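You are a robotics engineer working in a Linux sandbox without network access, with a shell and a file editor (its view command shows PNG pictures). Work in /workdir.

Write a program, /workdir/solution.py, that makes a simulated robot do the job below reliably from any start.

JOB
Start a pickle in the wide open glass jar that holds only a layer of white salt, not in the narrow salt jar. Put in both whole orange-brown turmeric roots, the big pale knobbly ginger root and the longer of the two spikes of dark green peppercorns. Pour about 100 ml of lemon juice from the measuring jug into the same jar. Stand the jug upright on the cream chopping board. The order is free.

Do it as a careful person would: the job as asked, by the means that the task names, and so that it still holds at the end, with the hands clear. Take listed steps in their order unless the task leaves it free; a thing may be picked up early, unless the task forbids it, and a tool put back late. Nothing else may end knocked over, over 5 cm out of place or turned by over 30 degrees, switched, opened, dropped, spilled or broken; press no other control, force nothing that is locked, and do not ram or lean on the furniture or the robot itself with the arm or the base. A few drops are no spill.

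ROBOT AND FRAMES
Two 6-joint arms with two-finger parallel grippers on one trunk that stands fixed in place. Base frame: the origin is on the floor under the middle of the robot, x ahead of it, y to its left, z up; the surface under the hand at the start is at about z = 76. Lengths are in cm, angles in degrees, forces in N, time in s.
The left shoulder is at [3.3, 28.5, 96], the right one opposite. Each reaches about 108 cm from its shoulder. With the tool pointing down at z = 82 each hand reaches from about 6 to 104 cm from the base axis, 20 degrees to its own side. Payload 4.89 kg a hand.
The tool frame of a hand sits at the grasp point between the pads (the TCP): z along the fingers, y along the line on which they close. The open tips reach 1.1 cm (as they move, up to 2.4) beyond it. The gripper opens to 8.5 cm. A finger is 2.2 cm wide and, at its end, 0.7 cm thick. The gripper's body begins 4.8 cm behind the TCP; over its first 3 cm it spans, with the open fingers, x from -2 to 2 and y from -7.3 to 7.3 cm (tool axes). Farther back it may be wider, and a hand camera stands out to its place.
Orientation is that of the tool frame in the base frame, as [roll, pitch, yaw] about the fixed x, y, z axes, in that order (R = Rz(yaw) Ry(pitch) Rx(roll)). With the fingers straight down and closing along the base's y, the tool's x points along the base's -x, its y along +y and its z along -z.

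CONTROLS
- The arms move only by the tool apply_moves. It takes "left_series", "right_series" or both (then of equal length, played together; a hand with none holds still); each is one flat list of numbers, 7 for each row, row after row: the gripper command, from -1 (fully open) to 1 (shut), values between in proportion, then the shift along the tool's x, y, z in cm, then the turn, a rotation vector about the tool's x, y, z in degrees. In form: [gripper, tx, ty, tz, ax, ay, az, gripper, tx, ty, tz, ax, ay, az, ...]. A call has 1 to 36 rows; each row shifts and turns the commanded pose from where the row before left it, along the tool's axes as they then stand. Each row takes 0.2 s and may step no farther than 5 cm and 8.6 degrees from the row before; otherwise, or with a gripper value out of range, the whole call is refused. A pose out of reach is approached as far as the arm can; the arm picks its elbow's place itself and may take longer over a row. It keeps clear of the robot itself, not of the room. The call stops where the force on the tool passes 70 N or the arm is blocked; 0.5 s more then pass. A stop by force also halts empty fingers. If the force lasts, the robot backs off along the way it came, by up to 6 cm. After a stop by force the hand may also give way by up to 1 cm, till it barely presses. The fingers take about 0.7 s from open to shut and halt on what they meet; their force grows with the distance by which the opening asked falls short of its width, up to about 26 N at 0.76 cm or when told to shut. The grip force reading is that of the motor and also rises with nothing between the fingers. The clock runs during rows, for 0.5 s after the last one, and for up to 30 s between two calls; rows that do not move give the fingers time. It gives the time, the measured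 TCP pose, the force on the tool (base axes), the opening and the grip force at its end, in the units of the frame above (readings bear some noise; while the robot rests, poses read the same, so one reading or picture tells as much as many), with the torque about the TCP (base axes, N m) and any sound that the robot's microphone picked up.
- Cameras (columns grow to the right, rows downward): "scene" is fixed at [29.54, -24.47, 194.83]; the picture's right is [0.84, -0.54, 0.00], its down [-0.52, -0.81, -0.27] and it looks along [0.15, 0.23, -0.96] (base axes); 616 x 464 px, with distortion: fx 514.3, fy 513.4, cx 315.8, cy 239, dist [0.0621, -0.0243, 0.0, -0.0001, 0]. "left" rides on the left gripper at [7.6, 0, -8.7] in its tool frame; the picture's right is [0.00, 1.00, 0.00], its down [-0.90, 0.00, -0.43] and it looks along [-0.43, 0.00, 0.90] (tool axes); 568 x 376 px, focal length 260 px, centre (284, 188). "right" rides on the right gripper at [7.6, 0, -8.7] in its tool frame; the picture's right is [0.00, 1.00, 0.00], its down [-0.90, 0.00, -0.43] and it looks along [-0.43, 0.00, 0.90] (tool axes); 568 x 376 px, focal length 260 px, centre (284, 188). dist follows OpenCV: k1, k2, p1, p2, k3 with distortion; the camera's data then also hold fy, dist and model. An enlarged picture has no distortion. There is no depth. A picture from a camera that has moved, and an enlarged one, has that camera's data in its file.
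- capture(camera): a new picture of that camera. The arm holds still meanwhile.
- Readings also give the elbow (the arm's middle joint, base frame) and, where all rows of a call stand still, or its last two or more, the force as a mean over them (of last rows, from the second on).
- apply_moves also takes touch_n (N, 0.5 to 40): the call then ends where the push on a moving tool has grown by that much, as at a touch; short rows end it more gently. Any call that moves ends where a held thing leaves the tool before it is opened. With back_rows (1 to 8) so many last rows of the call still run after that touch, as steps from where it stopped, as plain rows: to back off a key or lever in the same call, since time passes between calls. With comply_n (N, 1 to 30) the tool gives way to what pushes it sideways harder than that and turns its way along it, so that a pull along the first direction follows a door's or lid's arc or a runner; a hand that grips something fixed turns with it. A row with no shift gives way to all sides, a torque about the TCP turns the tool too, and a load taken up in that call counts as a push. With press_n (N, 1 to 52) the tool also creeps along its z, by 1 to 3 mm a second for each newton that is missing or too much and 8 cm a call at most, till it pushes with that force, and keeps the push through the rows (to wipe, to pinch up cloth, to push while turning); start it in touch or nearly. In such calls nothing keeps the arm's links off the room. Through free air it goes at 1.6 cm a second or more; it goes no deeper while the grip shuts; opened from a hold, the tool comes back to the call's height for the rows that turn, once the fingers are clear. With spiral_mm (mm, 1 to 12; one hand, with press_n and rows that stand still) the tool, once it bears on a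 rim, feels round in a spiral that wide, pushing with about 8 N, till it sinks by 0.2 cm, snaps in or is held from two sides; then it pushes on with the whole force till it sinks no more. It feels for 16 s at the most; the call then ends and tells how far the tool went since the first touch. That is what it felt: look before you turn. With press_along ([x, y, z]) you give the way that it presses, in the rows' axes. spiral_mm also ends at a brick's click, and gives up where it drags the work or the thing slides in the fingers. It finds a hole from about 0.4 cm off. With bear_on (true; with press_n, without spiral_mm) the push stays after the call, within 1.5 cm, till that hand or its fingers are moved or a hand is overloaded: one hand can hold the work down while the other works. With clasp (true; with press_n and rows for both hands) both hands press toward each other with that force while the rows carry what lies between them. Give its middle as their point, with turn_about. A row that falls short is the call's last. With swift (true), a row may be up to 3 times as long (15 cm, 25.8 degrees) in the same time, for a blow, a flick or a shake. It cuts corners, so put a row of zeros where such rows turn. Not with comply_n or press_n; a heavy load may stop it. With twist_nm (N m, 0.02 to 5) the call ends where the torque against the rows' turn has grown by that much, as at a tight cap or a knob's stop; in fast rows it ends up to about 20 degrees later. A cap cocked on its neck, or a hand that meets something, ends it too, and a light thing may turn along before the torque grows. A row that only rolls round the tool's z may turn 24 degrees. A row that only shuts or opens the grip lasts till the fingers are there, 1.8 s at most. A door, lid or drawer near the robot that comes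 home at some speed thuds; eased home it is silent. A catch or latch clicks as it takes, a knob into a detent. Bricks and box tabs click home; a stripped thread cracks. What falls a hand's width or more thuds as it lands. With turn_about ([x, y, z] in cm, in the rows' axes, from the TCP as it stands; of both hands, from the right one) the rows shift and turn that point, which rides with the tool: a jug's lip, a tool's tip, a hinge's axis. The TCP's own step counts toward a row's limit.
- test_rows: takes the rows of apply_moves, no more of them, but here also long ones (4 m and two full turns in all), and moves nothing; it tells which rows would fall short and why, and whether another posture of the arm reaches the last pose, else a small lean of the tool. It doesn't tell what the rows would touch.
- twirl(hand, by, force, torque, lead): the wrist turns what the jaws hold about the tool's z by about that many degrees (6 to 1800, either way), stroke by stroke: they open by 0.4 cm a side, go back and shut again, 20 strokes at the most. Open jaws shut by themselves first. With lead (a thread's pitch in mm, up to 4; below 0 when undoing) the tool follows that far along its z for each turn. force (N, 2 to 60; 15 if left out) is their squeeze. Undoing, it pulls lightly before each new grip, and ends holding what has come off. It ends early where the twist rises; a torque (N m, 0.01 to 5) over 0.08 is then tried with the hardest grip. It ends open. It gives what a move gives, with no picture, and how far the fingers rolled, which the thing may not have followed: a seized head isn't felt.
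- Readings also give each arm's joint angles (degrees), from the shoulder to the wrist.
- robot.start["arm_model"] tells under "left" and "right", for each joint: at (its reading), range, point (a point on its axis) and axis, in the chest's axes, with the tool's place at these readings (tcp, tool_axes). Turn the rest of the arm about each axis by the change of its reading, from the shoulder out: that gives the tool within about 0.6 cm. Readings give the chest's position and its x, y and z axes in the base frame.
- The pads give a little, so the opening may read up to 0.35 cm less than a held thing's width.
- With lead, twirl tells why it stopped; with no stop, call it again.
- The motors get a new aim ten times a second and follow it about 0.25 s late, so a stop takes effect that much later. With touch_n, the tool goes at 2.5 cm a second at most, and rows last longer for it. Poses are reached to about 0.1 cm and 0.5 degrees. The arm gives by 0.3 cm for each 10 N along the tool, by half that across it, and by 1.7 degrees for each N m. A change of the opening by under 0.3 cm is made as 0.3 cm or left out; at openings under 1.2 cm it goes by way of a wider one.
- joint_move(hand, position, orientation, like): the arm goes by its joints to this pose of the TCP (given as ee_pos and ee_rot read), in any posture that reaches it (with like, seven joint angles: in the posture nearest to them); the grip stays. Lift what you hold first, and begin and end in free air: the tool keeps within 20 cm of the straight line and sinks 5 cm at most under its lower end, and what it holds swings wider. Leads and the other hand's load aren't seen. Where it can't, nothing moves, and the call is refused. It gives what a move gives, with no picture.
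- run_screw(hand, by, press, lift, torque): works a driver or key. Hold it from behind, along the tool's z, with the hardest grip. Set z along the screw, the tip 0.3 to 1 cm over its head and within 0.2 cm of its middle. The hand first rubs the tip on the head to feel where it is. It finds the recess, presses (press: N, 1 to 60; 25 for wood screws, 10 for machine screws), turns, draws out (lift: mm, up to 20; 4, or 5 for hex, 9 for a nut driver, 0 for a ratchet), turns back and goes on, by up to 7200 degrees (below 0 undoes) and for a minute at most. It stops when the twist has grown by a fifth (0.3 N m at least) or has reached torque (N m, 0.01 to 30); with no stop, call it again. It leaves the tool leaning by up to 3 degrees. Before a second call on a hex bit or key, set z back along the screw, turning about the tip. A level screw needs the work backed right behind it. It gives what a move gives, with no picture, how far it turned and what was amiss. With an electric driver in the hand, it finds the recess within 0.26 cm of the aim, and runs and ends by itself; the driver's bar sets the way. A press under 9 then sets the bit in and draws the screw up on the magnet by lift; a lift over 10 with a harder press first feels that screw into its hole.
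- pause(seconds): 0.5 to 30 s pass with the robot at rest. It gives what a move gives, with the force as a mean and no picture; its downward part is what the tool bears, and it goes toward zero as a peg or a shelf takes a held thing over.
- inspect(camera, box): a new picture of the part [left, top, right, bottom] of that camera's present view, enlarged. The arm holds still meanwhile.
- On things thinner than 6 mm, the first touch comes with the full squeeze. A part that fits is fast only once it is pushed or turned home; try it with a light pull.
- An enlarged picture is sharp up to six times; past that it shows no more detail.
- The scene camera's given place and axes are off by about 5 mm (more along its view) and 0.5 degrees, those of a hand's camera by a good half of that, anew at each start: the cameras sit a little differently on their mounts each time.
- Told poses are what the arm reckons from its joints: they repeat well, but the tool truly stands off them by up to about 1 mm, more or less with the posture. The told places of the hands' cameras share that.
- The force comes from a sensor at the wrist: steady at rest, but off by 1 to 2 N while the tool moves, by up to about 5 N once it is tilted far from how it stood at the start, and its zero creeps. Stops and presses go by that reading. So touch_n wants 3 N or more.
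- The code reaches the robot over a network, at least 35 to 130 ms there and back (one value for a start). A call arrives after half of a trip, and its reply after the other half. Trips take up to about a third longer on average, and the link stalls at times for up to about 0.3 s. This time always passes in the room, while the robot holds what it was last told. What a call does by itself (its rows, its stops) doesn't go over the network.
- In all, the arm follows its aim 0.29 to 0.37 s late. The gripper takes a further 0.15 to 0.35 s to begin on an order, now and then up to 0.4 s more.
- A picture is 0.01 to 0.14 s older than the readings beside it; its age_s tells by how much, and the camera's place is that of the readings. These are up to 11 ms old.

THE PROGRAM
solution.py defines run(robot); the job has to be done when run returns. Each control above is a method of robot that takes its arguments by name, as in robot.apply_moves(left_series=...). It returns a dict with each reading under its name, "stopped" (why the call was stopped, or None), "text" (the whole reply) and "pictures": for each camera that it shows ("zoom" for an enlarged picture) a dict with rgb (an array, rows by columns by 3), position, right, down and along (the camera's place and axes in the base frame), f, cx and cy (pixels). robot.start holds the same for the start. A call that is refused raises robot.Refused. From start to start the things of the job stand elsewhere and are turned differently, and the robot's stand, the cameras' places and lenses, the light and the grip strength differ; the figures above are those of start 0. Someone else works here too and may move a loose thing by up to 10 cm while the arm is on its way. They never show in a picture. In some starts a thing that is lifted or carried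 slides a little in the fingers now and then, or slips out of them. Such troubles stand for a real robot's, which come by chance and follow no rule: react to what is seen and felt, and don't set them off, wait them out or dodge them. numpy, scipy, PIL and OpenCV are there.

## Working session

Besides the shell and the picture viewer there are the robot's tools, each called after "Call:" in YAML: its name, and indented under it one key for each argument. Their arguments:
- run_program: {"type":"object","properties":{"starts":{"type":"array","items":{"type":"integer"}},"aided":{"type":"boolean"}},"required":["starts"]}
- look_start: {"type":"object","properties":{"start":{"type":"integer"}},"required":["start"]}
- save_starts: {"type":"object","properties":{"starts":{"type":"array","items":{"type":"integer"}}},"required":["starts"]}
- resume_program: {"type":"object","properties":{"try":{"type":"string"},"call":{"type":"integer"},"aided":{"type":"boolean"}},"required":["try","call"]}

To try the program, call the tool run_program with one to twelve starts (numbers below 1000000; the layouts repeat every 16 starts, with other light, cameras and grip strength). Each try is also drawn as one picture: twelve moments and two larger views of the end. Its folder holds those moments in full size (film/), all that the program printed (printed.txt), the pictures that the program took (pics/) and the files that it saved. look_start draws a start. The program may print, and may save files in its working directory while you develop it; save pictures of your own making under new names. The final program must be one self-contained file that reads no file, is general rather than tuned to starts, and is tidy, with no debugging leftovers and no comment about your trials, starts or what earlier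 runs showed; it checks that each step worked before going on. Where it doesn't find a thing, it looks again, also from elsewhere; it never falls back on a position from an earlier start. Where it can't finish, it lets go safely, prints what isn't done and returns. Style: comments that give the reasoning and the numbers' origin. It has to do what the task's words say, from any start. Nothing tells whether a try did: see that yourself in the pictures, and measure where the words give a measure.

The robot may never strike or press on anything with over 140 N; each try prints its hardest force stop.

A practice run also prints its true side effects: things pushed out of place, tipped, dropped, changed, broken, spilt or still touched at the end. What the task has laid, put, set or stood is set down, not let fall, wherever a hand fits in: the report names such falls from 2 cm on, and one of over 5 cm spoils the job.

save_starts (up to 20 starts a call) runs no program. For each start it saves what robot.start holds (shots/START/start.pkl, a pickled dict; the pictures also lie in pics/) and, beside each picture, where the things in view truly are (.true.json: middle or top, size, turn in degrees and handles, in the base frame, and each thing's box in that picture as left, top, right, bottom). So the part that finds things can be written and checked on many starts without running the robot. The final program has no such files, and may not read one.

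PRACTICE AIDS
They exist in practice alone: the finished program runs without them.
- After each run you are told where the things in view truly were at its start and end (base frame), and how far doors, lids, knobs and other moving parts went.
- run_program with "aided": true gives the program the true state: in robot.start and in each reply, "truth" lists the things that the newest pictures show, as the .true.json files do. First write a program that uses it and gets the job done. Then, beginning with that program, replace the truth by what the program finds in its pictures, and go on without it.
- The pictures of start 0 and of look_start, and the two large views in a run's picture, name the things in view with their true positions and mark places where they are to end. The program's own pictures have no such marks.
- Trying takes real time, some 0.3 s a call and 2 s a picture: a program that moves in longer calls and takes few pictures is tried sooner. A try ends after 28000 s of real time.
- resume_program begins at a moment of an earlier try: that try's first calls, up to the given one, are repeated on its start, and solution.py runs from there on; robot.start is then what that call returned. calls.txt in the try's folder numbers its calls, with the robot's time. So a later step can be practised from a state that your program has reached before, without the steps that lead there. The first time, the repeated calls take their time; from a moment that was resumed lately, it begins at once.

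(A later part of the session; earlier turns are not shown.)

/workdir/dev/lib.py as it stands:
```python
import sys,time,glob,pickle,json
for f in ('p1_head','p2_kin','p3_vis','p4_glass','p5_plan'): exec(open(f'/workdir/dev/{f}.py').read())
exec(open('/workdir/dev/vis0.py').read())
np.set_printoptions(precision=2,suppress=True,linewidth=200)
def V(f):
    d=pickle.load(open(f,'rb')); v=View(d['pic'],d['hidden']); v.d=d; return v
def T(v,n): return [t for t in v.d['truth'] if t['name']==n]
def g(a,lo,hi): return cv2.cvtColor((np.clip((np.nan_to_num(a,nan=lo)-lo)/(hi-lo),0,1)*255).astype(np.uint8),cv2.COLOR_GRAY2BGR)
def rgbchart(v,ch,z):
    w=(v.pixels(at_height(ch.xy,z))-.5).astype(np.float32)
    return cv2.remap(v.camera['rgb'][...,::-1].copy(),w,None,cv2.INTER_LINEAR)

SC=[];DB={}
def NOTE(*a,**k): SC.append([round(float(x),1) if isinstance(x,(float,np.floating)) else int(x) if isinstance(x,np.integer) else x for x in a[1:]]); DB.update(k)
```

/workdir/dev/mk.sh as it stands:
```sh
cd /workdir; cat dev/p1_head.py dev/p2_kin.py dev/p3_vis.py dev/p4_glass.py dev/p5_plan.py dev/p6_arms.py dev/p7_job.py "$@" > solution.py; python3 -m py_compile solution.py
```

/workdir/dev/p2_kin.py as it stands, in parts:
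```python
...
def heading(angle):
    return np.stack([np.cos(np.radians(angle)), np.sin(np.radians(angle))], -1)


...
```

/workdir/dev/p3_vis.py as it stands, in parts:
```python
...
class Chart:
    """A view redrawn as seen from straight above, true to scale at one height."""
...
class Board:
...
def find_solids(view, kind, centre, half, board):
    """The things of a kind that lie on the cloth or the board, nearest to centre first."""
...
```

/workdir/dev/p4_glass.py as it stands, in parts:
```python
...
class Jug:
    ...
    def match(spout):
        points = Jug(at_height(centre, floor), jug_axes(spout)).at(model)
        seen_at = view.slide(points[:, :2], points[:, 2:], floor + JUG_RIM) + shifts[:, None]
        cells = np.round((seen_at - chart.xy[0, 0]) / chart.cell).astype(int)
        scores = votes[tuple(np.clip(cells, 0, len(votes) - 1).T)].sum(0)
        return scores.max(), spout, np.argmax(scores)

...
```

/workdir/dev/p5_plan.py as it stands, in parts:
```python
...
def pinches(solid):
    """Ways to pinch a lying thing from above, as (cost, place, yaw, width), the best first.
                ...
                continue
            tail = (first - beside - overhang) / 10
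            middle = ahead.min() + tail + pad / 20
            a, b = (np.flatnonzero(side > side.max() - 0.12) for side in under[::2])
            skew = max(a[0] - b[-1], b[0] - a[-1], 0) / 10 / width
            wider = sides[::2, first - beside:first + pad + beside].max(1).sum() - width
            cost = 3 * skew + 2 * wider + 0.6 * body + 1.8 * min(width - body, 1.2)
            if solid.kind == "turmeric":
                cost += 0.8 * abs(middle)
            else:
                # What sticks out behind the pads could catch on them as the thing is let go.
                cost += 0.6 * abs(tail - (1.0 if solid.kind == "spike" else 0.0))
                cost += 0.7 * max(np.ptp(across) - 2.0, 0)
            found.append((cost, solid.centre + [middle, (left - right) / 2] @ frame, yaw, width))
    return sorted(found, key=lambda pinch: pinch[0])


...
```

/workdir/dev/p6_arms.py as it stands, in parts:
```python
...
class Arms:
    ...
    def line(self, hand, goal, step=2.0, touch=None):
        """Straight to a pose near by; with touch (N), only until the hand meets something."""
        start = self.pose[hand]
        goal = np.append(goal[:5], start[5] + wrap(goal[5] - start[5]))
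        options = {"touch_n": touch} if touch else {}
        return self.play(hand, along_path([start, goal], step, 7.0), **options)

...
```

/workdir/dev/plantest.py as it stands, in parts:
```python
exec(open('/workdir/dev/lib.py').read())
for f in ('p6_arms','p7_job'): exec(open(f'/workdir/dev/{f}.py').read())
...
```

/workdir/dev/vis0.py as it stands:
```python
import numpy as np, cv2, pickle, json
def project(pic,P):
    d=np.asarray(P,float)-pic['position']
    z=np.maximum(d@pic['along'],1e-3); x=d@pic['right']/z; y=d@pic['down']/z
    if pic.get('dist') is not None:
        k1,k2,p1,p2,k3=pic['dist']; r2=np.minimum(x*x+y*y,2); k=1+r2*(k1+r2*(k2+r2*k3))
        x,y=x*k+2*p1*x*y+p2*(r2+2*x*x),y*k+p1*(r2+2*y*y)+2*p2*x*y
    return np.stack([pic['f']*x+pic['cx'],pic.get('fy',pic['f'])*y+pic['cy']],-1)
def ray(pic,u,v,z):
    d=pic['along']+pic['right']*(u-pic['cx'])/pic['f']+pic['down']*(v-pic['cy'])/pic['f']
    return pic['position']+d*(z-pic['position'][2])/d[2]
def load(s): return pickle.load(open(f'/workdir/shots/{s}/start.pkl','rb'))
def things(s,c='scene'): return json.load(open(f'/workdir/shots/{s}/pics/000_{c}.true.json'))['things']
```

```bash
cd /workdir; for s in 5 7 8 9 10 11 12; do echo "== $s"; grep -E "\] (jug|approach|clamp|poured|set|touch|open|watch|board|align)" runs/014_start$s/log.txt | sed 's/array//g' | cut -c1-210; done | head -150
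```

```text
== 5
[20] align left [-0.33  0.12  0.6 ] [([67.1 , 20.82,  5.27]), ([67.24, 21.14,  5.23])]
[38] align right [-0.25 -0.13 -0.06] [([66.92, 21.08,  5.1 ]), ([67.46, 20.82,  5.07])]
[262] jug [43.11 14.1  76.  ] 70.02 248.76 0.0
[266] approach left -90.0 (([-0.03,  0.01,  0.  ]), -0.6584961656802193, 254.6030214379803)
[272] clamp 3.97 (([0.11, 4.75, 3.86]), ([ 0.18, -1.5 ,  2.87]), 0)
[275] clamp 3.97 (([0.03, 4.72, 3.87]), ([ 0.12, -1.44,  2.99]), 0)
[286] clamp 3.97 (([0.01, 4.7 , 3.89]), ([ 0.11, -1.46,  2.92]), 0)
[298] poured -180 248.76 63.21 (([0.01, 4.76, 3.88]), ([ 0.12, -1.49,  2.86]), 45)
[317] board (Board(centre=([86.  , -7.75]), yaw=177), ([86.  , -7.75])) [83.25 -7.7  76.8 ] (([-0.02,  4.73,  3.86]), ([ 0.12, -1.51,  2.99]), 0)
[326] set True 0.39 [-0.9, 0.5, -0.2] (([0.05, 4.73, 3.9 ]), ([ 0.09, -1.52,  2.9 ]), 0)
[326] touch [([83.1, -6.4, 82.7], 104.0, 0, [76.9, 88.6])] [([84.8, -7.8, 76.8], 88.0)] 3.97 [-0.9, 0.5, -0.2] [-0.06, -0.11, -0.02] [81.76 -1.61 86.29]
[329] open 4.0 [([83.1, -6.4, 82.7], 110.0, 1, [76.7, 88.6])] [([84.8, -7.8, 76.8], 88.0)] 4.03 [-1.7, 0.4, -0.5] [-0.02, -0.23, 0.01] [81.77 -1.63 86.2 ]
[330] open 4.3 [([83.0, -6.6, 82.7], 116.0, 2, [76.6, 88.8])] [([84.8, -7.8, 76.8], 88.0)] 4.32 [-1.4, 0.2, -0.2] [-0.02, -0.2, 0.01] [81.78 -1.63 86.2 ]
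[331] open 4.8 [([82.7, -6.9, 82.6], 109.0, 1, [76.7, 88.5])] [([84.8, -7.8, 76.8], 88.0)] 4.83 [-1.4, 0.1, 0.0] [-0.08, -0.21, 0.0] [81.78 -1.63 86.2 ]
[333] open 6.5 [([83.6, -6.6, 82.7], 102.0, 2, [76.6, 88.8])] [([84.8, -7.8, 76.8], 88.0)] 6.53 [-1.3, 0.3, -0.5] [-0.03, -0.18, 0.01] [81.78 -1.64 86.2 ]
[337] watch [([84.0, -7.0, 82.6], 111.0, 0, [76.8, 88.4])] [([84.8, -7.8, 76.8], 88.0)] 6.53 [-0.3, 0.5, -0.8] [-0.07, -0.04, -0.01] [81.66 -1.69 92.81]
[338] watch [([84.0, -7.0, 82.6], 111.0, 0, [76.8, 88.4])] [([84.8, -7.8, 76.8], 88.0)] 6.53 [-0.5, 0.5, -0.9] [-0.06, -0.07, -0.01] [81.65 -1.69 92.81]
[339] watch [([84.0, -7.0, 82.6], 111.0, 0, [76.8, 88.4])] [([84.8, -7.8, 76.8], 88.0)] 6.53 [-0.4, 0.4, -0.9] [-0.05, -0.05, -0.01] [81.65 -1.69 92.81]
[341] jug [84.39 -8.07 76.8 ] -68.98 128.61 120.15
[343] jug [84.37 -8.05 76.8 ] -69.14 130.86 117.9
== 7
[22] align left [ 0.45  0.26 -0.95] [([60.23, 21.8 ,  4.86]), ([59.83, 22.19,  4.9 ])]
[40] align right [-0.37 -0.11 -0.25] [([59.69, 22.07,  5.02]), ([60.59, 21.84,  5.06])]
[298] jug [50.08  3.44 76.  ] 84.73 298.05 0.0
[302] approach left -90.0 (([-0.08, -0.07,  0.  ]), -0.4213985200616719, 304.3354558337217)
[309] clamp 3.95 (([-0.03,  4.69,  3.73]), ([-0.01, -1.49,  2.77]), 0)
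[312] clamp 3.95 (([-0.01,  4.71,  3.79]), ([ 0.  , -1.57,  2.78]), 0)
[325] clamp 3.95 (([0.06, 4.69, 3.8 ]), ([ 0.02, -1.46,  2.84]), 0)
[337] poured -180 298.05 58.87 (([0.06, 4.72, 3.76]), ([-0.07, -1.5 ,  2.83]), 41)
[357] board (Board(centre=([ 81.  , -12.75]), yaw=177), ([ 81.  , -12.75])) [ 78.   -12.95  76.8 ] (([-0.06,  4.72,  4.21]), ([-0.23, -1.49,  3.12]), 1)
[365] set True 0.67 [-0.2, 0.2, 0.0] (([-0.06,  4.71,  4.18]), ([-0.23, -1.5 ,  3.08]), 1)
[365] touch [([77.7, -11.7, 82.7], 107.0, 1, [76.8, 88.6])] [([79.8, -12.8, 76.8], 88.0)] 3.95 [-0.2, 0.2, 0.0] [-0.02, -0.03, 0.02] [76.46 -6.89 86.57]
[369] open 4.0 [([77.6, -11.8, 82.7], 107.0, 1, [76.7, 88.7])] [([79.8, -12.8, 76.8], 88.0)] 3.95 [-0.5, 0.5, 0.0] [-0.07, -0.07, 0.0] [76.47 -6.88 86.59]
[370] open 4.3 [([77.1, -11.9, 82.7], 107.0, 1, [76.8, 88.6])] [([79.8, -12.8, 76.8], 88.0)] 4.28 [-1.3, 0.2, 0.3] [-0.07, -0.08, -0.02] [76.46 -6.88 86.58]
[372] open 4.8 [([77.4, -11.9, 82.6], 103.0, 0, [76.8, 88.4])] [([79.8, -12.8, 76.8], 88.0)] 4.75 [-0.7, 0.4, -0.1] [-0.04, -0.09, 0.0] [76.47 -6.88 86.55]
[373] open 6.5 [([77.4, -11.9, 82.6], 103.0, 0, [76.8, 88.4])] [([79.8, -12.8, 76.8], 88.0)] 6.47 [-0.7, 0.2, -0.2] [-0.02, -0.1, 0.01] [76.47 -6.88 86.55]
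[378] watch [([77.4, -11.9, 82.6], 103.0, 0, [76.8, 88.4])] [([79.8, -12.8, 76.8], 88.0)] 6.47 [0.2, 0.4, -0.4] [-0.07, 0.02, -0.01] [76.4  -6.94 92.85]
[379] watch [([77.4, -11.9, 82.6], 103.0, 0, [76.8, 88.4])] [([79.8, -12.8, 76.8], 88.0)] 6.47 [-0.1, 0.2, -0.7] [-0.05, -0.03, -0.01] [76.4  -6.94 92.85]
[380] watch [([77.4, -11.9, 82.6], 103.0, 0, [76.8, 88.4])] [([79.8, -12.8, 76.8], 88.0)] 6.47 [0.0, 0.6, -0.7] [-0.1, -0.01, -0.01] [76.4  -6.94 92.85]
[383] jug [ 77.55 -13.    76.8 ] -75.66 184.73 113.32
[385] jug [ 77.57 -13.01  76.8 ] -76.36 185.62 112.43
== 8
[18] align left [-0.1  -0.26 -0.15] [([56.82, 22.79,  5.11]), ([56.92, 22.19,  5.02])]
[35] align right [ 0.13 -0.17 -0.73] [([56.71, 22.68,  4.96]), ([56.95, 22.34,  4.9 ])]
[220] jug [57.47 -1.61 76.  ] -105.25 335.47 0.0
[230] approach left 90.0 (([ 0.06, -0.03,  0.  ]), 1.894680622564465, 331.150332435025)
[237] clamp 3.96 (([-0.04, -4.67,  3.84]), ([-0.01,  1.5 ,  2.89]), 0)
[240] clamp 3.96 (([-0.04, -4.72,  3.84]), ([0.02, 1.54, 2.86]), 0)
[250] clamp 3.96 (([-0.02, -4.75,  3.9 ]), ([-0.04,  1.51,  2.93]), 0)
[262] poured -180 335.47 55.8 (([ 0.01, -4.76,  3.84]), ([-0.02,  1.54,  2.88]), 37)
[277] board (Board(centre=([87.25,  6.  ]), yaw=42), ([87.25,  6.  ])) [92.27 10.74 76.8 ] (([-0.05, -4.72,  3.84]), ([-0.05,  1.46,  2.96]), 0)
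[285] set True 0.32 [-0.2, 0.3, -0.4] (([-0.04, -4.76,  3.84]), ([-0.07,  1.55,  2.93]), 0)
[285] touch [([91.1, 11.5, 82.7], 150.0, 0, [76.8, 88.5])] [([93.8, 12.1, 76.8], 133.0)] 3.96 [-0.2, 0.3, -0.4] [-0.01, -0.01, -0.02] [86.75 13.97 86.22]
[288] open 4.0 [([90.9, 11.2, 82.6], 153.0, 0, [76.8, 88.4])] [([93.8, 12.1, 76.8], 133.0)] 4.0 [0.5, -0.2, 0.5] [-0.1, 0.03, -0.05] [86.76 13.98 86.18]
[290] open 4.3 [([91.0, 11.3, 82.6], 154.0, 0, [76.8, 88.4])] [([93.8, 12.1, 76.8], 133.0)] 4.32 [0.2, 0.6, 0.0] [-0.08, 0.03, -0.02] [86.79 13.9  86.18]
[291] open 4.8 [([91.0, 11.3, 82.6], 154.0, 0, [76.8, 88.4])] [([93.8, 12.1, 76.8], 133.0)] 4.81 [0.2, 0.6, 0.1] [-0.07, 0.01, -0.02] [86.79 13.9  86.18]
[293] open 6.5 [([91.0, 11.3, 82.6], 154.0, 0, [76.8, 88.4])] [([93.8, 12.1, 76.8], 133.0)] 6.51 [-0.1, 0.6, 0.3] [-0.07, -0.02, -0.01] [86.79 13.9  86.18]
[297] watch [([91.0, 11.3, 82.6], 154.0, 0, [76.8, 88.4])] [([93.8, 12.1, 76.8], 133.0)] 6.51 [0.1, 0.2, -0.5] [-0.03, 0.01, -0.03] [86.87 13.81 92.84]
[298] watch [([91.0, 11.3, 82.6], 154.0, 0, [76.8, 88.4])] [([93.8, 12.1, 76.8], 133.0)] 6.51 [0.1, 0.4, -0.3] [-0.05, 0.0, -0.02] [86.87 13.81 92.84]
[299] watch [([91.0, 11.3, 82.6], 154.0, 0, [76.8, 88.4])] [([93.8, 12.1, 76.8], 133.0)] 6.51 [0.2, 0.3, -0.5] [-0.05, 0.03, -0.03] [86.87 13.81 92.84]
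[302] jug [92.   10.72 76.8 ] -25.55 226.56 108.91
[304] jug [92.02 10.74 76.8 ] -25.75 226.14 109.33
== 9
[21] align left [ 0.26  0.06 -0.31] [([55.47, 19.4 ,  5.03]), ([55.15, 19.4 ,  5.03])]
[39] align right [-0.08  0.29  0.17] [([55.39, 19.15,  5.14]), ([55.43, 19.73,  5.14])]
[205] jug [41.48 11.34 76.  ] 78.95 320.93 0.0
[216] approach left -90.0 (([-0.09, -0.  ,  0.  ]), -0.24811514281338987, 332.7787197932886)
[223] clamp 3.95 (([-0.02,  4.79,  3.61]), ([-0.13, -1.47,  2.76]), 1)
[226] clamp 3.95 (([-0.07,  4.83,  3.63]), ([-0.08, -1.44,  2.73]), 1)
[238] clamp 3.95 (([-0.03,  4.64,  3.62]), ([-0.06, -1.52,  2.74]), 1)
[250] poured -180 320.93 56.98 (([-0.06,  4.71,  3.66]), ([-0.08, -1.53,  2.78]), 38)
[270] board (Board(centre=([85.75, -7.75]), yaw=176), ([85.75, -7.75])) [83.5  -7.65 76.8 ] (([0.11, 4.73, 3.63]), ([ 0.04, -1.56,  2.71]), 1)
[278] set True 0.05 [0.7, -0.3, -1.9] (([0.11, 4.76, 3.56]), ([ 0.03, -1.54,  2.76]), 1)
[278] touch [([83.1, -6.5, 82.7], 105.0, 1, [76.7, 88.6])] [([84.8, -7.8, 76.8], 88.0)] 3.95 [0.7, -0.3, -1.9] [0.08, 0.11, 0.02] [81.71 -1.72 85.95]
[281] open 4.0 [([83.1, -6.4, 82.6], 101.0, 0, [76.8, 88.4])] [([84.8, -7.8, 76.8], 88.0)] 4.0 [0.3, -0.9, -0.3] [0.06, 0.04, 0.02] [81.69 -1.7  85.95]
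[282] open 4.3 [([83.4, -6.4, 82.6], 100.0, 0, [76.8, 88.4])] [([84.8, -7.8, 76.8], 88.0)] 4.31 [0.0, -0.8, -0.2] [0.09, -0.02, 0.03] [81.69 -1.7  85.95]
[284] open 4.8 [([83.0, -6.6, 82.6], 101.0, 0, [76.8, 88.4])] [([84.8, -7.8, 76.8], 88.0)] 4.79 [0.1, -0.6, -0.4] [0.07, 0.0, 0.03] [81.69 -1.7  85.95]
[286] open 6.5 [([83.0, -6.6, 82.6], 101.0, 0, [76.8, 88.4])] [([84.8, -7.8, 76.8], 88.0)] 6.47 [0.0, -0.8, -0.2] [0.1, 0.0, 0.03] [81.69 -1.7  85.95]
[290] watch [([83.0, -6.6, 82.6], 101.0, 0, [76.8, 88.4])] [([84.8, -7.8, 76.8], 88.0)] 6.47 [0.5, -0.1, 0.0] [-0.01, 0.06, 0.0] [81.9  -1.62 92.88]
[291] watch [([83.0, -6.6, 82.6], 101.0, 0, [76.8, 88.4])] [([84.8, -7.8, 76.8], 88.0)] 6.47 [0.5, -0.4, -0.2] [0.02, 0.06, 0.0] [81.9  -1.62 92.88]
[292] watch [([83.0, -6.6, 82.6], 101.0, 0, [76.8, 88.4])] [([84.8, -7.8, 76.8], 88.0)] 6.47 [0.6, -0.3, 0.0] [0.01, 0.07, -0.01] [81.9  -1.62 92.88]
[295] jug [83.13 -7.69 76.8 ] -77.81 212.77 108.16
[297] jug [83.14 -7.74 76.8 ] -77.77 211.76 109.17
== 10
[20] align left [ 0.2  -0.26 -0.26] [([56.05,  9.88,  5.06]), ([55.84,  9.36,  5.02])]
[38] align right [ 0.01 -0.26 -0.39] [([55.7 ,  9.87,  5.02]), ([55.96,  9.35,  5.  ])]
[234] jug [62.27 -6.82 76.  ] -15.97 279.91 0.0
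[240] approach right 90.0 (([-0.06, -0.06,  0.  ]), 0.9108909988405856, 290.867268508409)
[247] clamp 3.96 (([-0.09, -4.75,  3.59]), ([-0.26,  1.51,  2.79]), 1)
[249] clamp 3.96 (([-0.09, -4.81,  3.68]), ([-0.34,  1.48,  2.83]), 1)
[258] clamp 3.96 (([-0.05, -4.76,  3.68]), ([-0.32,  1.49,  2.78]), 1)
[270] poured -30 279.91 60.42 (([-0.08, -4.78,  3.69]), ([-0.26,  1.43,  2.79]), 42)
[286] board (Board(centre=([ 86.25, -23.  ]), yaw=-1), ([ 86.25, -23.  ])) [ 83.25 -22.7   76.8 ] (([-0.27, -4.73,  3.98]), ([-0.79,  1.51,  2.91]), 1)
[292] set True 1.13 [0.7, -0.1, -0.9] (([-0.22, -4.74,  4.55]), ([-0.94,  1.51,  3.54]), 1)
[292] touch [([84.5, -23.1, 82.8], -6.0, 1, [76.9, 88.7])] [([84.9, -22.7, 76.8], 88.0)] 3.88 [0.7, -0.1, -0.9] [0.05, 0.13, 0.0] [ 89.53 -22.86  87.03]
[296] open 4.0 [([84.3, -22.7, 82.7], 6.0, 1, [76.7, 88.7])] [([84.9, -22.7, 76.8], 88.0)] 4.05 [-0.9, -0.3, 0.2] [-0.03, 0.03, -0.02] [ 89.45 -22.84  86.97]
[297] open 4.3 [([84.5, -22.9, 82.7], 12.0, 1, [76.7, 88.6])] [([84.9, -22.7, 76.8], 88.0)] 4.33 [0.5, 0.0, -0.8] [0.02, 0.08, -0.03] [ 89.54 -22.81  86.97]
[299] open 4.8 [([84.2, -22.6, 82.6], 13.0, 0, [76.8, 88.4])] [([84.9, -22.7, 76.8], 88.0)] 4.84 [0.5, 0.1, -0.7] [-0.01, 0.09, -0.03] [ 89.54 -22.81  86.96]
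[300] open 6.5 [([83.6, -22.2, 82.6], 13.0, 0, [76.8, 88.4])] [([84.9, -22.7, 76.8], 88.0)] 6.52 [0.5, -0.3, -0.5] [0.05, 0.09, -0.04] [ 89.54 -22.8   86.96]
[304] watch [([83.6, -22.2, 82.6], 13.0, 0, [76.8, 88.4])] [([84.9, -22.7, 76.8], 88.0)] 6.52 [0.4, 0.0, -1.1] [0.03, 0.06, -0.05] [ 89.45 -22.64  92.87]
[305] watch [([83.6, -22.2, 82.6], 13.0, 0, [76.8, 88.4])] [([84.9, -22.7, 76.8], 88.0)] 6.52 [0.3, -0.5, -1.3] [0.1, 0.03, -0.05] [ 89.45 -22.64  92.87]
[306] watch [([83.6, -22.2, 82.6], 13.0, 0, [76.8, 88.4])] [([84.9, -22.7, 76.8], 88.0)] 6.52 [0.0, 0.0, -1.2] [0.02, -0.01, -0.05] [ 89.45 -22.64  92.87]
[310] jug [ 82.42 -22.48  76.8 ] -165.93 177.45 102.46
[322] jug [ 82.47 -22.44  76.8 ] -167.24 172.45 107.47
== 11
[18] align left [-0.09  0.07 -0.39] [([65.31, 26.57,  5.03]), ([65.78, 26.54,  4.99])]
[36] align right [-0.06 -0.09 -0.02] [([65.46, 26.57,  5.11]), ([65.61, 26.38,  5.08])]
[227] jug [42.28  8.39 76.  ] 18.73 262.69 0.0
[232] approach left 90.0 (([-0.01, -0.12,  0.  ]), 2.478503854344922, 263.1736801506635)
[239] clamp 3.96 (([-0.07, -4.75,  3.4 ]), ([-0.11,  1.53,  2.52]), 1)
[242] clamp 3.96 (([-0.09, -4.76,  3.34]), ([-0.12,  1.53,  2.54]), 1)
[258] clamp 3.92 (([-0.22, -4.71,  3.95]), ([-0.77,  1.43,  2.89]), 1)
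[270] poured -180 262.69 61.93 (([-0.24, -4.71,  3.93]), ([-0.84,  1.52,  2.92]), 45)
[282] board (Board(centre=([75.5, -7.5]), yaw=-2), ([75.5, -7.5])) [78.5  -7.65 76.8 ] (([-0.17, -4.68,  4.22]), ([-0.82,  1.52,  3.14]), 1)
[289] set True 1.29 [-0.3, -0.2, -0.6] (([-0.2 , -4.74,  4.71]), ([-0.88,  1.54,  3.6 ]), 1)
[289] touch [([78.4, -6.4, 82.8], 99.0, 1, [76.8, 88.7])] [([79.8, -7.8, 76.8], 88.0)] 3.88 [-0.3, -0.2, -0.6] [0.08, -0.03, 0.02] [76.89 -1.59 87.19]
[292] open 4.0 [([78.4, -6.4, 82.7], 97.0, 2, [76.6, 88.8])] [([79.8, -7.8, 76.8], 88.0)] 4.0 [-0.2, -0.4, 0.4] [0.04, -0.02, 0.02] [76.89 -1.61 87.15]
[293] open 4.3 [([78.0, -6.5, 82.7], 93.0, 2, [76.7, 88.7])] [([79.8, -7.8, 76.8], 88.0)] 4.28 [-0.3, -0.1, 0.7] [0.01, -0.04, 0.01] [76.89 -1.62 87.16]
[294] open 4.8 [([77.9, -6.7, 82.7], 97.0, 2, [76.7, 88.8])] [([79.8, -7.8, 76.8], 88.0)] 4.8 [-0.4, -0.4, 0.4] [0.03, -0.05, 0.01] [76.89 -1.62 87.15]
[296] open 6.5 [([77.6, -6.6, 82.6], 97.0, 0, [76.8, 88.4])] [([79.8, -7.8, 76.8], 88.0)] 6.52 [-0.4, -0.1, 0.4] [-0.01, -0.06, 0.01] [76.89 -1.62 87.15]
[300] watch [([77.6, -6.6, 82.6], 97.0, 0, [76.8, 88.4])] [([79.8, -7.8, 76.8], 88.0)] 6.52 [-0.2, -0.3, 0.2] [0.03, -0.02, 0.01] [76.86 -1.6  92.87]
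[301] watch [([77.6, -6.6, 82.6], 97.0, 0, [76.8, 88.4])] [([79.8, -7.8, 76.8], 88.0)] 6.52 [-0.3, -0.1, 0.1] [0.01, -0.03, 0.02] [76.86 -1.6  92.88]
[302] watch [([77.6, -6.6, 82.6], 97.0, 0, [76.8, 88.4])] [([79.8, -7.8, 76.8], 88.0)] 6.52 [-0.4, -0.2, 0.3] [0.02, -0.05, 0.01] [76.86 -1.6  92.88]
[304] jug [77.72 -7.72 76.8 ] -83.2 138.96 123.74
[307] jug [77.71 -7.73 76.8 ] -83.07 141.07 121.62
== 12
[20] align left [0.18 0.06 0.12] [([60.31, 21.67,  5.13]), ([59.84, 21.63,  5.13])]
[37] align right [ 0.04 -0.28  0.16] [([60.19, 21.98,  5.14]), ([60.  , 21.42,  5.14])]
[236] jug [45.14 18.42 76.  ] 83.41 257.25 0.0
[239] approach left -90.0 (([-0.11, -0.  ,  0.  ]), 2.599730889404782, 272.8077146539995)
[246] clamp 4.01 (([-0.23,  4.81,  3.6 ]), ([-0.32, -1.48,  2.74]), 1)
[249] clamp 3.96 (([-0.12,  4.8 ,  3.59]), ([-0.31, -1.48,  2.69]), 1)
[260] clamp 3.96 (([-0.08,  4.74,  3.56]), ([-0.34, -1.52,  2.67]), 0)
[272] poured -180 257.25 62.43 (([-0.09,  4.71,  3.65]), ([-0.35, -1.53,  2.66]), 44)
[292] board (Board(centre=([81., -8.]), yaw=176), ([81., -8.])) [78.25 -7.7  76.8 ] (([-0.05,  4.78,  3.58]), ([-0.3 , -1.47,  2.72]), 0)
[300] set True 0.07 [-0.2, 0.3, -0.7] (([-0.1 ,  4.71,  3.59]), ([-0.25, -1.51,  2.68]), 1)
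[300] touch [([77.6, -6.3, 82.7], 107.0, 1, [76.8, 88.6])] [([79.8, -7.8, 76.8], 88.0)] 3.96 [-0.2, 0.3, -0.7] [-0.05, -0.04, 0.0] [76.4  -1.51 85.97]
[303] open 4.0 [([77.4, -6.4, 82.6], 108.0, 0, [76.8, 88.4])] [([79.8, -7.8, 76.8], 88.0)] 4.08 [0.2, -1.2, 1.8] [-0.02, 0.02, -0.02] [76.41 -1.53 85.97]
[304] open 4.3 [([77.5, -6.4, 82.6], 108.0, 0, [76.8, 88.4])] [([79.8, -7.8, 76.8], 88.0)] 4.37 [-0.1, -0.1, 0.3] [0.0, -0.02, -0.01] [76.42 -1.44 85.96]
[306] open 4.8 [([77.5, -6.4, 82.6], 108.0, 0, [76.8, 88.4])] [([79.8, -7.8, 76.8], 88.0)] 4.87 [-0.1, 0.1, 0.2] [-0.03, -0.01, -0.02] [76.41 -1.44 85.96]
[307] open 6.5 [([77.5, -6.4, 82.6], 108.0, 0, [76.8, 88.4])] [([79.8, -7.8, 76.8], 88.0)] 6.55 [-0.2, 0.1, 0.5] [-0.02, -0.03, -0.01] [76.41 -1.44 85.96]
[311] watch [([77.5, -6.4, 82.6], 108.0, 0, [76.8, 88.4])] [([79.8, -7.8, 76.8], 88.0)] 6.55 [-0.3, 0.3, 0.0] [-0.04, -0.04, -0.02] [76.67 -1.62 92.95]
[312] watch [([77.5, -6.4, 82.6], 108.0, 0, [76.8, 88.4])] [([79.8, -7.8, 76.8], 88.0)] 6.55 [-0.1, 0.5, 0.2] [-0.09, -0.02, -0.02] [76.67 -1.62 92.95]
[313] watch [([77.5, -6.4, 82.6], 108.0, 0, [76.8, 88.4])] [([79.8, -7.8, 76.8], 88.0)] 6.55 [0.3, 0.5, 0.2] [-0.07, 0.04, -0.02] [76.67 -1.62 92.95]
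[317] jug [77.81 -7.47 76.8 ] -71.26 151.04 106.21
[319] jug [77.79 -7.5  76.8 ] -71.06 150.04 107.22
```

```bash
cd /workdir && for s in 6 12; do echo "== $s"; grep -vE "\] (jug|approach|clamp|poured|set|touch|wait|open|watch|board|align)" runs/014_start$s/log.txt | sed 's/array//g' | cut -c1-230 | head -42; done
```

```text
== 6
[40] survey [65.24 22.41] [34.14  4.45 76.  ] 251.93 Board(centre=([ 80.75, -12.75]), yaw=-1) {'jar': [([ 84.03, -40.9 ]), ([82.58,  5.05])], 'jug': [], 'turmeric': [([ 31.2 , -11.88]), ([ 35.4 , -26.04])], 'spike': [([ 75.66, -10
[48] pick turmeric right [ 32.33 -12.09  78.43  -0.     0.   110.  ] 3.17
[56] gripped 3.09
[59] lifted 3.09
  ** MOVED 60.6 turmeric root 13.4 [27.3 -3.8 76.8] [[29.96, 53.9, 118.04], [33.9, -10.64, 96.47]]
  !! play 60.6 travel stopped in row 4 (right hand): the held thing left the tool; the commanded pose is now the measured one [ -30.57  -32.22   -7.68   -3.32   -3.46 -169.2 ] [-0.5, -0.3, 0.0] []
   60.6 ['heard: thud']
Trouble: the right hand stopped on its way: stopped in row 4 (right hand): the held thing left the tool; the commanded pose is now the measured one.
[78] survey [65.17 22.43] [34.06  4.39 76.  ] 254.24 Board(centre=([ 80.75, -12.75]), yaw=-1) {'jar': [([63.93, 23.45]), ([ 84.06, -41.01]), ([82.57,  5.07])], 'jug': [([33.78,  5.01])], 'turmeric': [([ 35.4 , -26.05]), ([26.2 , -
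[94] pick turmeric right [  36.8   -24.53   78.5    -0.     -0.   -100.  ] 1.46
[102] gripped 1.53
[105] lifted 1.53
[110] lower -1.09 30 [-0.8 -0.2 -0.5] -90
[116] low 1.47 0.0
   117.5 ['heard: thud']
[124] new area 6.56
[138] pick turmeric left [  26.42   -4.39   78.68   23.49    8.55 -160.  ] 3.12
[147] gripped 2.49
  !! play 148.0 take stopped in row 2 (left hand): the held thing left the tool; the commanded pose is now the measured one [ 0.13 -0.26  0.39 -0.05  0.12  0.3 ] [0.2, 0.8, 1.5] []
Trouble: the turmeric did not come up with the hand.
Trouble: there is no free way for the left arm.
Trouble: there is no free way for the left arm.
Trouble: there is no free way for the left arm.
Trouble: there is no free way for the left arm.
Trouble: there is no free way for the left arm.
Trouble: there is no free way for the left arm.
Trouble: there is no free way for the left arm.
Trouble: there is no free way for the left arm.
Trouble: there is no free way for the left arm.
Trouble: there is no free way for the left arm.
Trouble: there is no free way for the left arm.
Trouble: there is no free way for the left arm.
Trouble: there is no free way for the left arm.
Trouble: there is no free way for the left arm.
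Trouble: there is no free way for the left arm.
Trouble: there is no free way for the left arm.
Trouble: there is no free way for the left arm.
Trouble: there is no free way for the left arm.
Trouble: there is no free way for the left arm.
Trouble: there is no free way for the left arm.
Trouble: there is no free way for the left arm.
Trouble: there is no free way for the left arm.
== 12
[40] survey [60.04 21.7 ] [45.11 18.43 76.  ] 255.44 Board(centre=([81.5, -9. ]), yaw=-1) {'jar': [([21.19, 10.5 ]), ([ 85.62, -37.08]), ([82.88,  8.61])], 'jug': [], 'turmeric': [([ 26.61, -11.41]), ([27.21, -0.47])], 'spike': [(
Trouble: there is no free way for the left arm.
[62] survey [60.07 21.71] [45.07 18.42 76.  ] 255.72 Board(centre=([81.5, -9. ]), yaw=-1) {'jar': [([61.03, 20.68]), ([21.19, 10.5 ]), ([ 85.48, -37.11]), ([82.87,  8.57])], 'jug': [([45.01, 16.93])], 'turmeric': [([ 26.66, -11.42
[70] pick turmeric left [ 26.28 -10.26  78.43   0.    -0.   -50.  ] 3.23
[79] gripped 3.0
[82] lifted 2.88
Trouble: there is no free way for the left arm.
  !! play 86.8 recover stopped in row 18 (left hand): the force on the tool changed by as much as was asked; the commanded pose now l [-0.01 -0.07  0.53  0.06 -0.08 -0.2 ] [-0.5, -0.4, 1.3] []
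Trouble: there is no free way for the left arm.
[105] survey [60.06 21.67] [45.1 18.4 76. ] 255.62 Board(centre=([81.5, -9. ]), yaw=-1) {'jar': [([61.05, 20.69]), ([21.19, 10.5 ]), ([ 85.47, -37.18]), ([82.88,  8.61])], 'jug': [([44.98, 16.94])], 'turmeric': [([ 26.69, -11.46])
[120] pick turmeric right [ 26.22 -10.18  78.43  -0.     0.   130.  ] 3.18
[129] gripped 3.12
[132] lifted 3.12
[136] lower -1.01 0 [ 0.   -0.2  -1.38] -180
[141] low 3.12 0.0
   142.7 ['heard: thud']
[148] new area 6.92
[155] pick spike right [ 83.3   -6.23  79.3   -0.     0.   150.  ] 1.03
[164] gripped 1.13
[167] lifted 1.13
[171] lower -1.41 60 [ 0.   -0.2   0.83] -180
[178] low 1.13 0.0
[186] new area 7.23
[201] pick ginger left [47.94 -0.64 78.43  0.    0.   20.  ] 3.02
[209] gripped 3.05
[212] lifted 3.05
[216] lower 0.37 70 [-0.4  -1.    2.56] 15
[225] low 3.05 0.0
[233] new area 41.2
  !! play 299.9 set_jug_down stopped in row 23 (left hand): the force on the tool changed by as much as was asked; the commanded pose now l [-0.23  0.15  1.07  0.   -0.31  0.3 ] [-0.2, 0.3, -0.7] []
[332] pick turmeric left [25.29  0.98 78.5   0.    0.   10.  ] 1.58
[340] gripped 1.51
[344] lifted 1.51
[350] lower -1.24 30 [-0.8 -0.2 -0.5] -150
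[356] low 1.51 0.0
[363] new area 5.89
Done; 107 ml of juice were poured.
```

```bash
cd /workdir && for r in runs/01[1-4]_*; do echo "$r: $(grep -E 'pick (turm|ginger)|gripped|lifted|low |left the tool|turned' $r/log.txt | awk '/pick/{p=($3!="spike"); if(p) printf " | %s w%s",substr($3,1,4),$NF} /gripped/{printf " g%s",$NF} /lifted/{printf " l%s",$NF} / low /{printf " e%s",$3} /play.*left the tool/{printf " LOST"} /turned/{printf " TURN"}')"; done
cat > dev/t.py <<'E'
exec(open('/workdir/dev/lib.py').read())
import re
ims=[]
for r in sorted(glob.glob('runs/014_*'))+['runs/012_start3']:
    fs=sorted(glob.glob(r+'/v*.pkl')); tt={f:pickle.load(open(f,'rb'))['time'] for f in fs}
    L=open(r+'/log.txt').read().split('\n')
    for i,l in enumerate(L):
        m=re.match(r'\[(\d+)\] pick turmeric \w+ \[(.*)\] (\S+)',l)
        if not m: continue
        t=int(m[1]); g_=np.array(m[2].split(),float); w=float(m[3]); f=min(fs,key=lambda f:abs(tt[f]-t))
        v=V(f); ch=Chart(v,76.85,g_[:2],4.5,0.04); 
        fr=heading(np.array([g_[5],g_[5]+90])); ch.xy=(ch.xy-g_[:2])@fr+g_[:2]; im=rgbchart(v,ch,76.85)
        for s in (-1,1):
            q=((np.array([[-1.1,s*w/2],[1.1,s*w/2]])+4.5)/ch.cell).astype(int)[:,::-1]; cv2.line(im,tuple(q[0]),tuple(q[1]),(0,255,0),1)
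        lost=any('left the tool' in x for x in L[i:i+5])
        cv2.putText(im,r[-7:]+' '+L[i+1].split()[-1]+(' LOST' if lost else ''),(2,14),0,.5,(255,255,0),1); ims.append(im)
while len(ims)%7: ims.append(ims[0]*0)
cv2.imwrite('/tmp/a.png',np.vstack([np.hstack(ims[i:i+7]) for i in range(0,len(ims),7)]))
E
python3 dev/t.py
```

```text
runs/011_start1:  | turm w3.15 g2.16 l1.65 eTrue | turm w4.32 LOST g0.0 LOST l0.0 eTrue g1.11 l1.11 eTrue | ging w4.63 g4.56 LOST l3.43 eTrue l0)]
runs/011_start2:  | turm w3.33 g3.19 l3.19 eTrue | turm w4.87 g4.2 LOST l0.04 eTrue g1.12 l1.12 eTrue | ging w4.72 g4.6 l4.6 eTrue l1)]
runs/012_start3:  | turm w3.25 g3.08 l3.08 LOST | turm w1.71 g1.48 l1.48 e1.48 g0.85 LOST g1.15 l1.15 e1.05 | ging w3.0 g3.05 l3.05 e3.05
runs/012_start4:  | turm w3.25 g3.23 l3.23 e2.86 | turm w3.28 g1.6 l1.5 e1.5 g0.82 LOST g1.12 l1.12 e1.12 | ging w2.91 g2.99 l2.99 e2.99
runs/013_start4:  g1.16 l1.16 e1.16
runs/013_start5:  g1.15 l1.15 e1.15
runs/014_start10:  | turm w2.96 g3.0 l3.0 e3.0 | turm w1.39 g1.48 l1.48 e1.44 g1.12 l1.12 e1.12 | ging w2.88 g3.0 l3.0 e2.95
runs/014_start11:  | turm w3.16 g3.08 l3.08 e3.08 | turm w1.65 g1.48 l1.44 e1.44 g1.16 l1.16 e1.16 | ging w2.96 g3.04 l3.0 e2.92
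runs/014_start12:  | turm w3.23 g3.0 l2.88 | turm w3.18 g3.12 l3.12 e3.12 g1.13 l1.13 e1.13 | ging w3.02 g3.05 l3.05 e3.05 | turm w1.58 g1.51 l1.51 e1.51
runs/014_start5:  | turm w3.07 g1.57 l1.57 e1.57 | turm w2.82 g2.69 LOST | turm w1.52 g1.47 l1.47 e1.47 g1.02 l1.02 e1.02 | ging w3.07 g3.04 l3.04 e3.04
runs/014_start6:  | turm w3.17 g3.09 l3.09 LOST | turm w1.46 g1.53 l1.53 e1.47 | turm w3.12 g2.49 LOST
runs/014_start7:  | turm w3.42 g3.48 l3.48 e3.48 | turm w3.25 g3.12 l3.12 e3.05 g1.07 l1.07 e1.07 | ging w2.96 g3.0 l1.85 TURN | ging w3.05 g3.05 l3.05 e3.0
runs/014_start8:  | turm w3.2 g3.08 l3.08 e3.08 | turm w1.52 g1.52 l1.52 e1.52 g1.08 l1.08 e1.08 | ging w2.94 g2.99 l2.99 e2.99
runs/014_start9:  | turm w1.61 g1.51 l1.51 e1.51 | turm w3.22 g3.08 l3.08 e3.08 g1.12 l1.12 e1.12 | ging w2.99 g3.08 l3.08 e3.08
```

View /tmp/a.png

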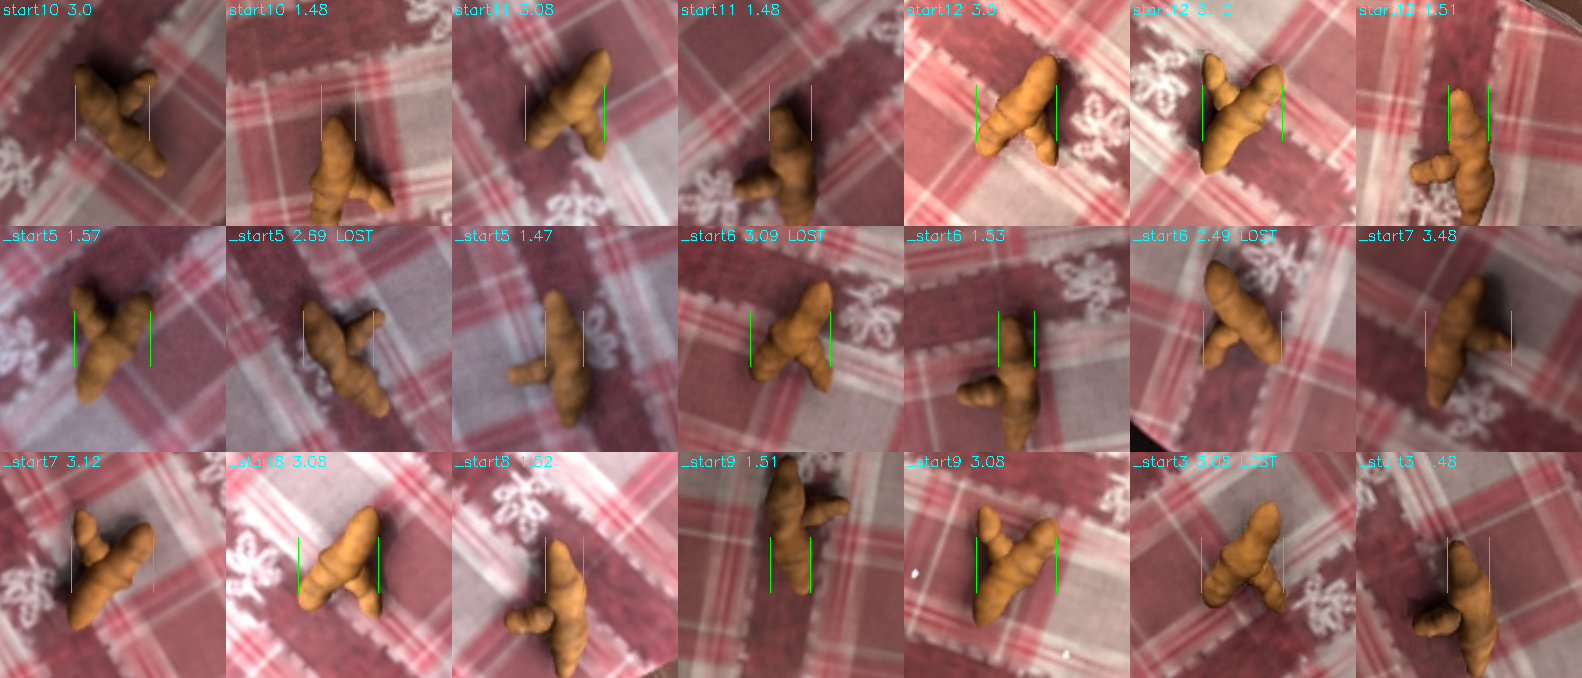

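```bash
cd /workdir && python3 - <<'E'
def sub(f,a,b,n=1):
    s=open(f).read(); assert s.count(a)==n,(f,a,s.count(a)); open(f,'w').write(s.replace(a,b))
P5='dev/p5_plan.py'
sub(P5,"cost += 0.8 * abs(middle)","cost += 1.2 * width + 0.7 * abs(middle)     # beside its shoot, not across it")
E
cat > dev/t.py <<'E'
exec(open('/workdir/dev/lib.py').read())
import re
ims=[]; kind=sys.argv[1]; H=4.5 if kind=='turmeric' else 9
for r in sorted(glob.glob('runs/014_*'))+['runs/012_start3','runs/012_start4']:
    fs=sorted(glob.glob(r+'/v*.pkl')); tt={f:pickle.load(open(f,'rb'))['time'] for f in fs}
    L=open(r+'/log.txt').read().split('\n')
    for i,l in enumerate(L):
        m=re.match(r'\[(\d+)\] pick %s \w+ \[(.*)\] (\S+)'%kind,l)
        if not m: continue
        t=int(m[1]); g_=np.array(m[2].split(),float); f=min(fs,key=lambda f:abs(tt[f]-t))
        v=V(f); S=find_solids(v,kind,g_[:2],14,Board(np.array([200.,0]),0))
        if not S: continue
        P=pinches(S[0]); c,place,yaw,w=P[0]
        ch=Chart(v,76.85,place,H,H/112); 
        fr=heading(np.array([yaw,yaw+90])); ch.xy=(ch.xy-place)@fr+place; im=rgbchart(v,ch,76.85)
        for s in (-1,1):
            q=((np.array([[-1.1,s*w/2],[1.1,s*w/2]])+H)/ch.cell).astype(int)[:,::-1]; cv2.line(im,tuple(q[0]),tuple(q[1]),(0,255,0),1)
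        wide=[p[0] for p in P if p[3]>2.4]
        cv2.putText(im,f'{w:.1f} c{c:.1f} wide{wide[0]-c:.1f} n{sum(p[0]<wide[0] for p in P)}',(2,14),0,.5,(255,255,0),1); ims.append(im)
while len(ims)%7: ims.append(ims[0]*0)
cv2.imwrite('/tmp/a.png',np.vstack([np.hstack(ims[i:i+7]) for i in range(0,len(ims),7)]))
E
python3 dev/t.py turmeric
```

```text
(no output)
```

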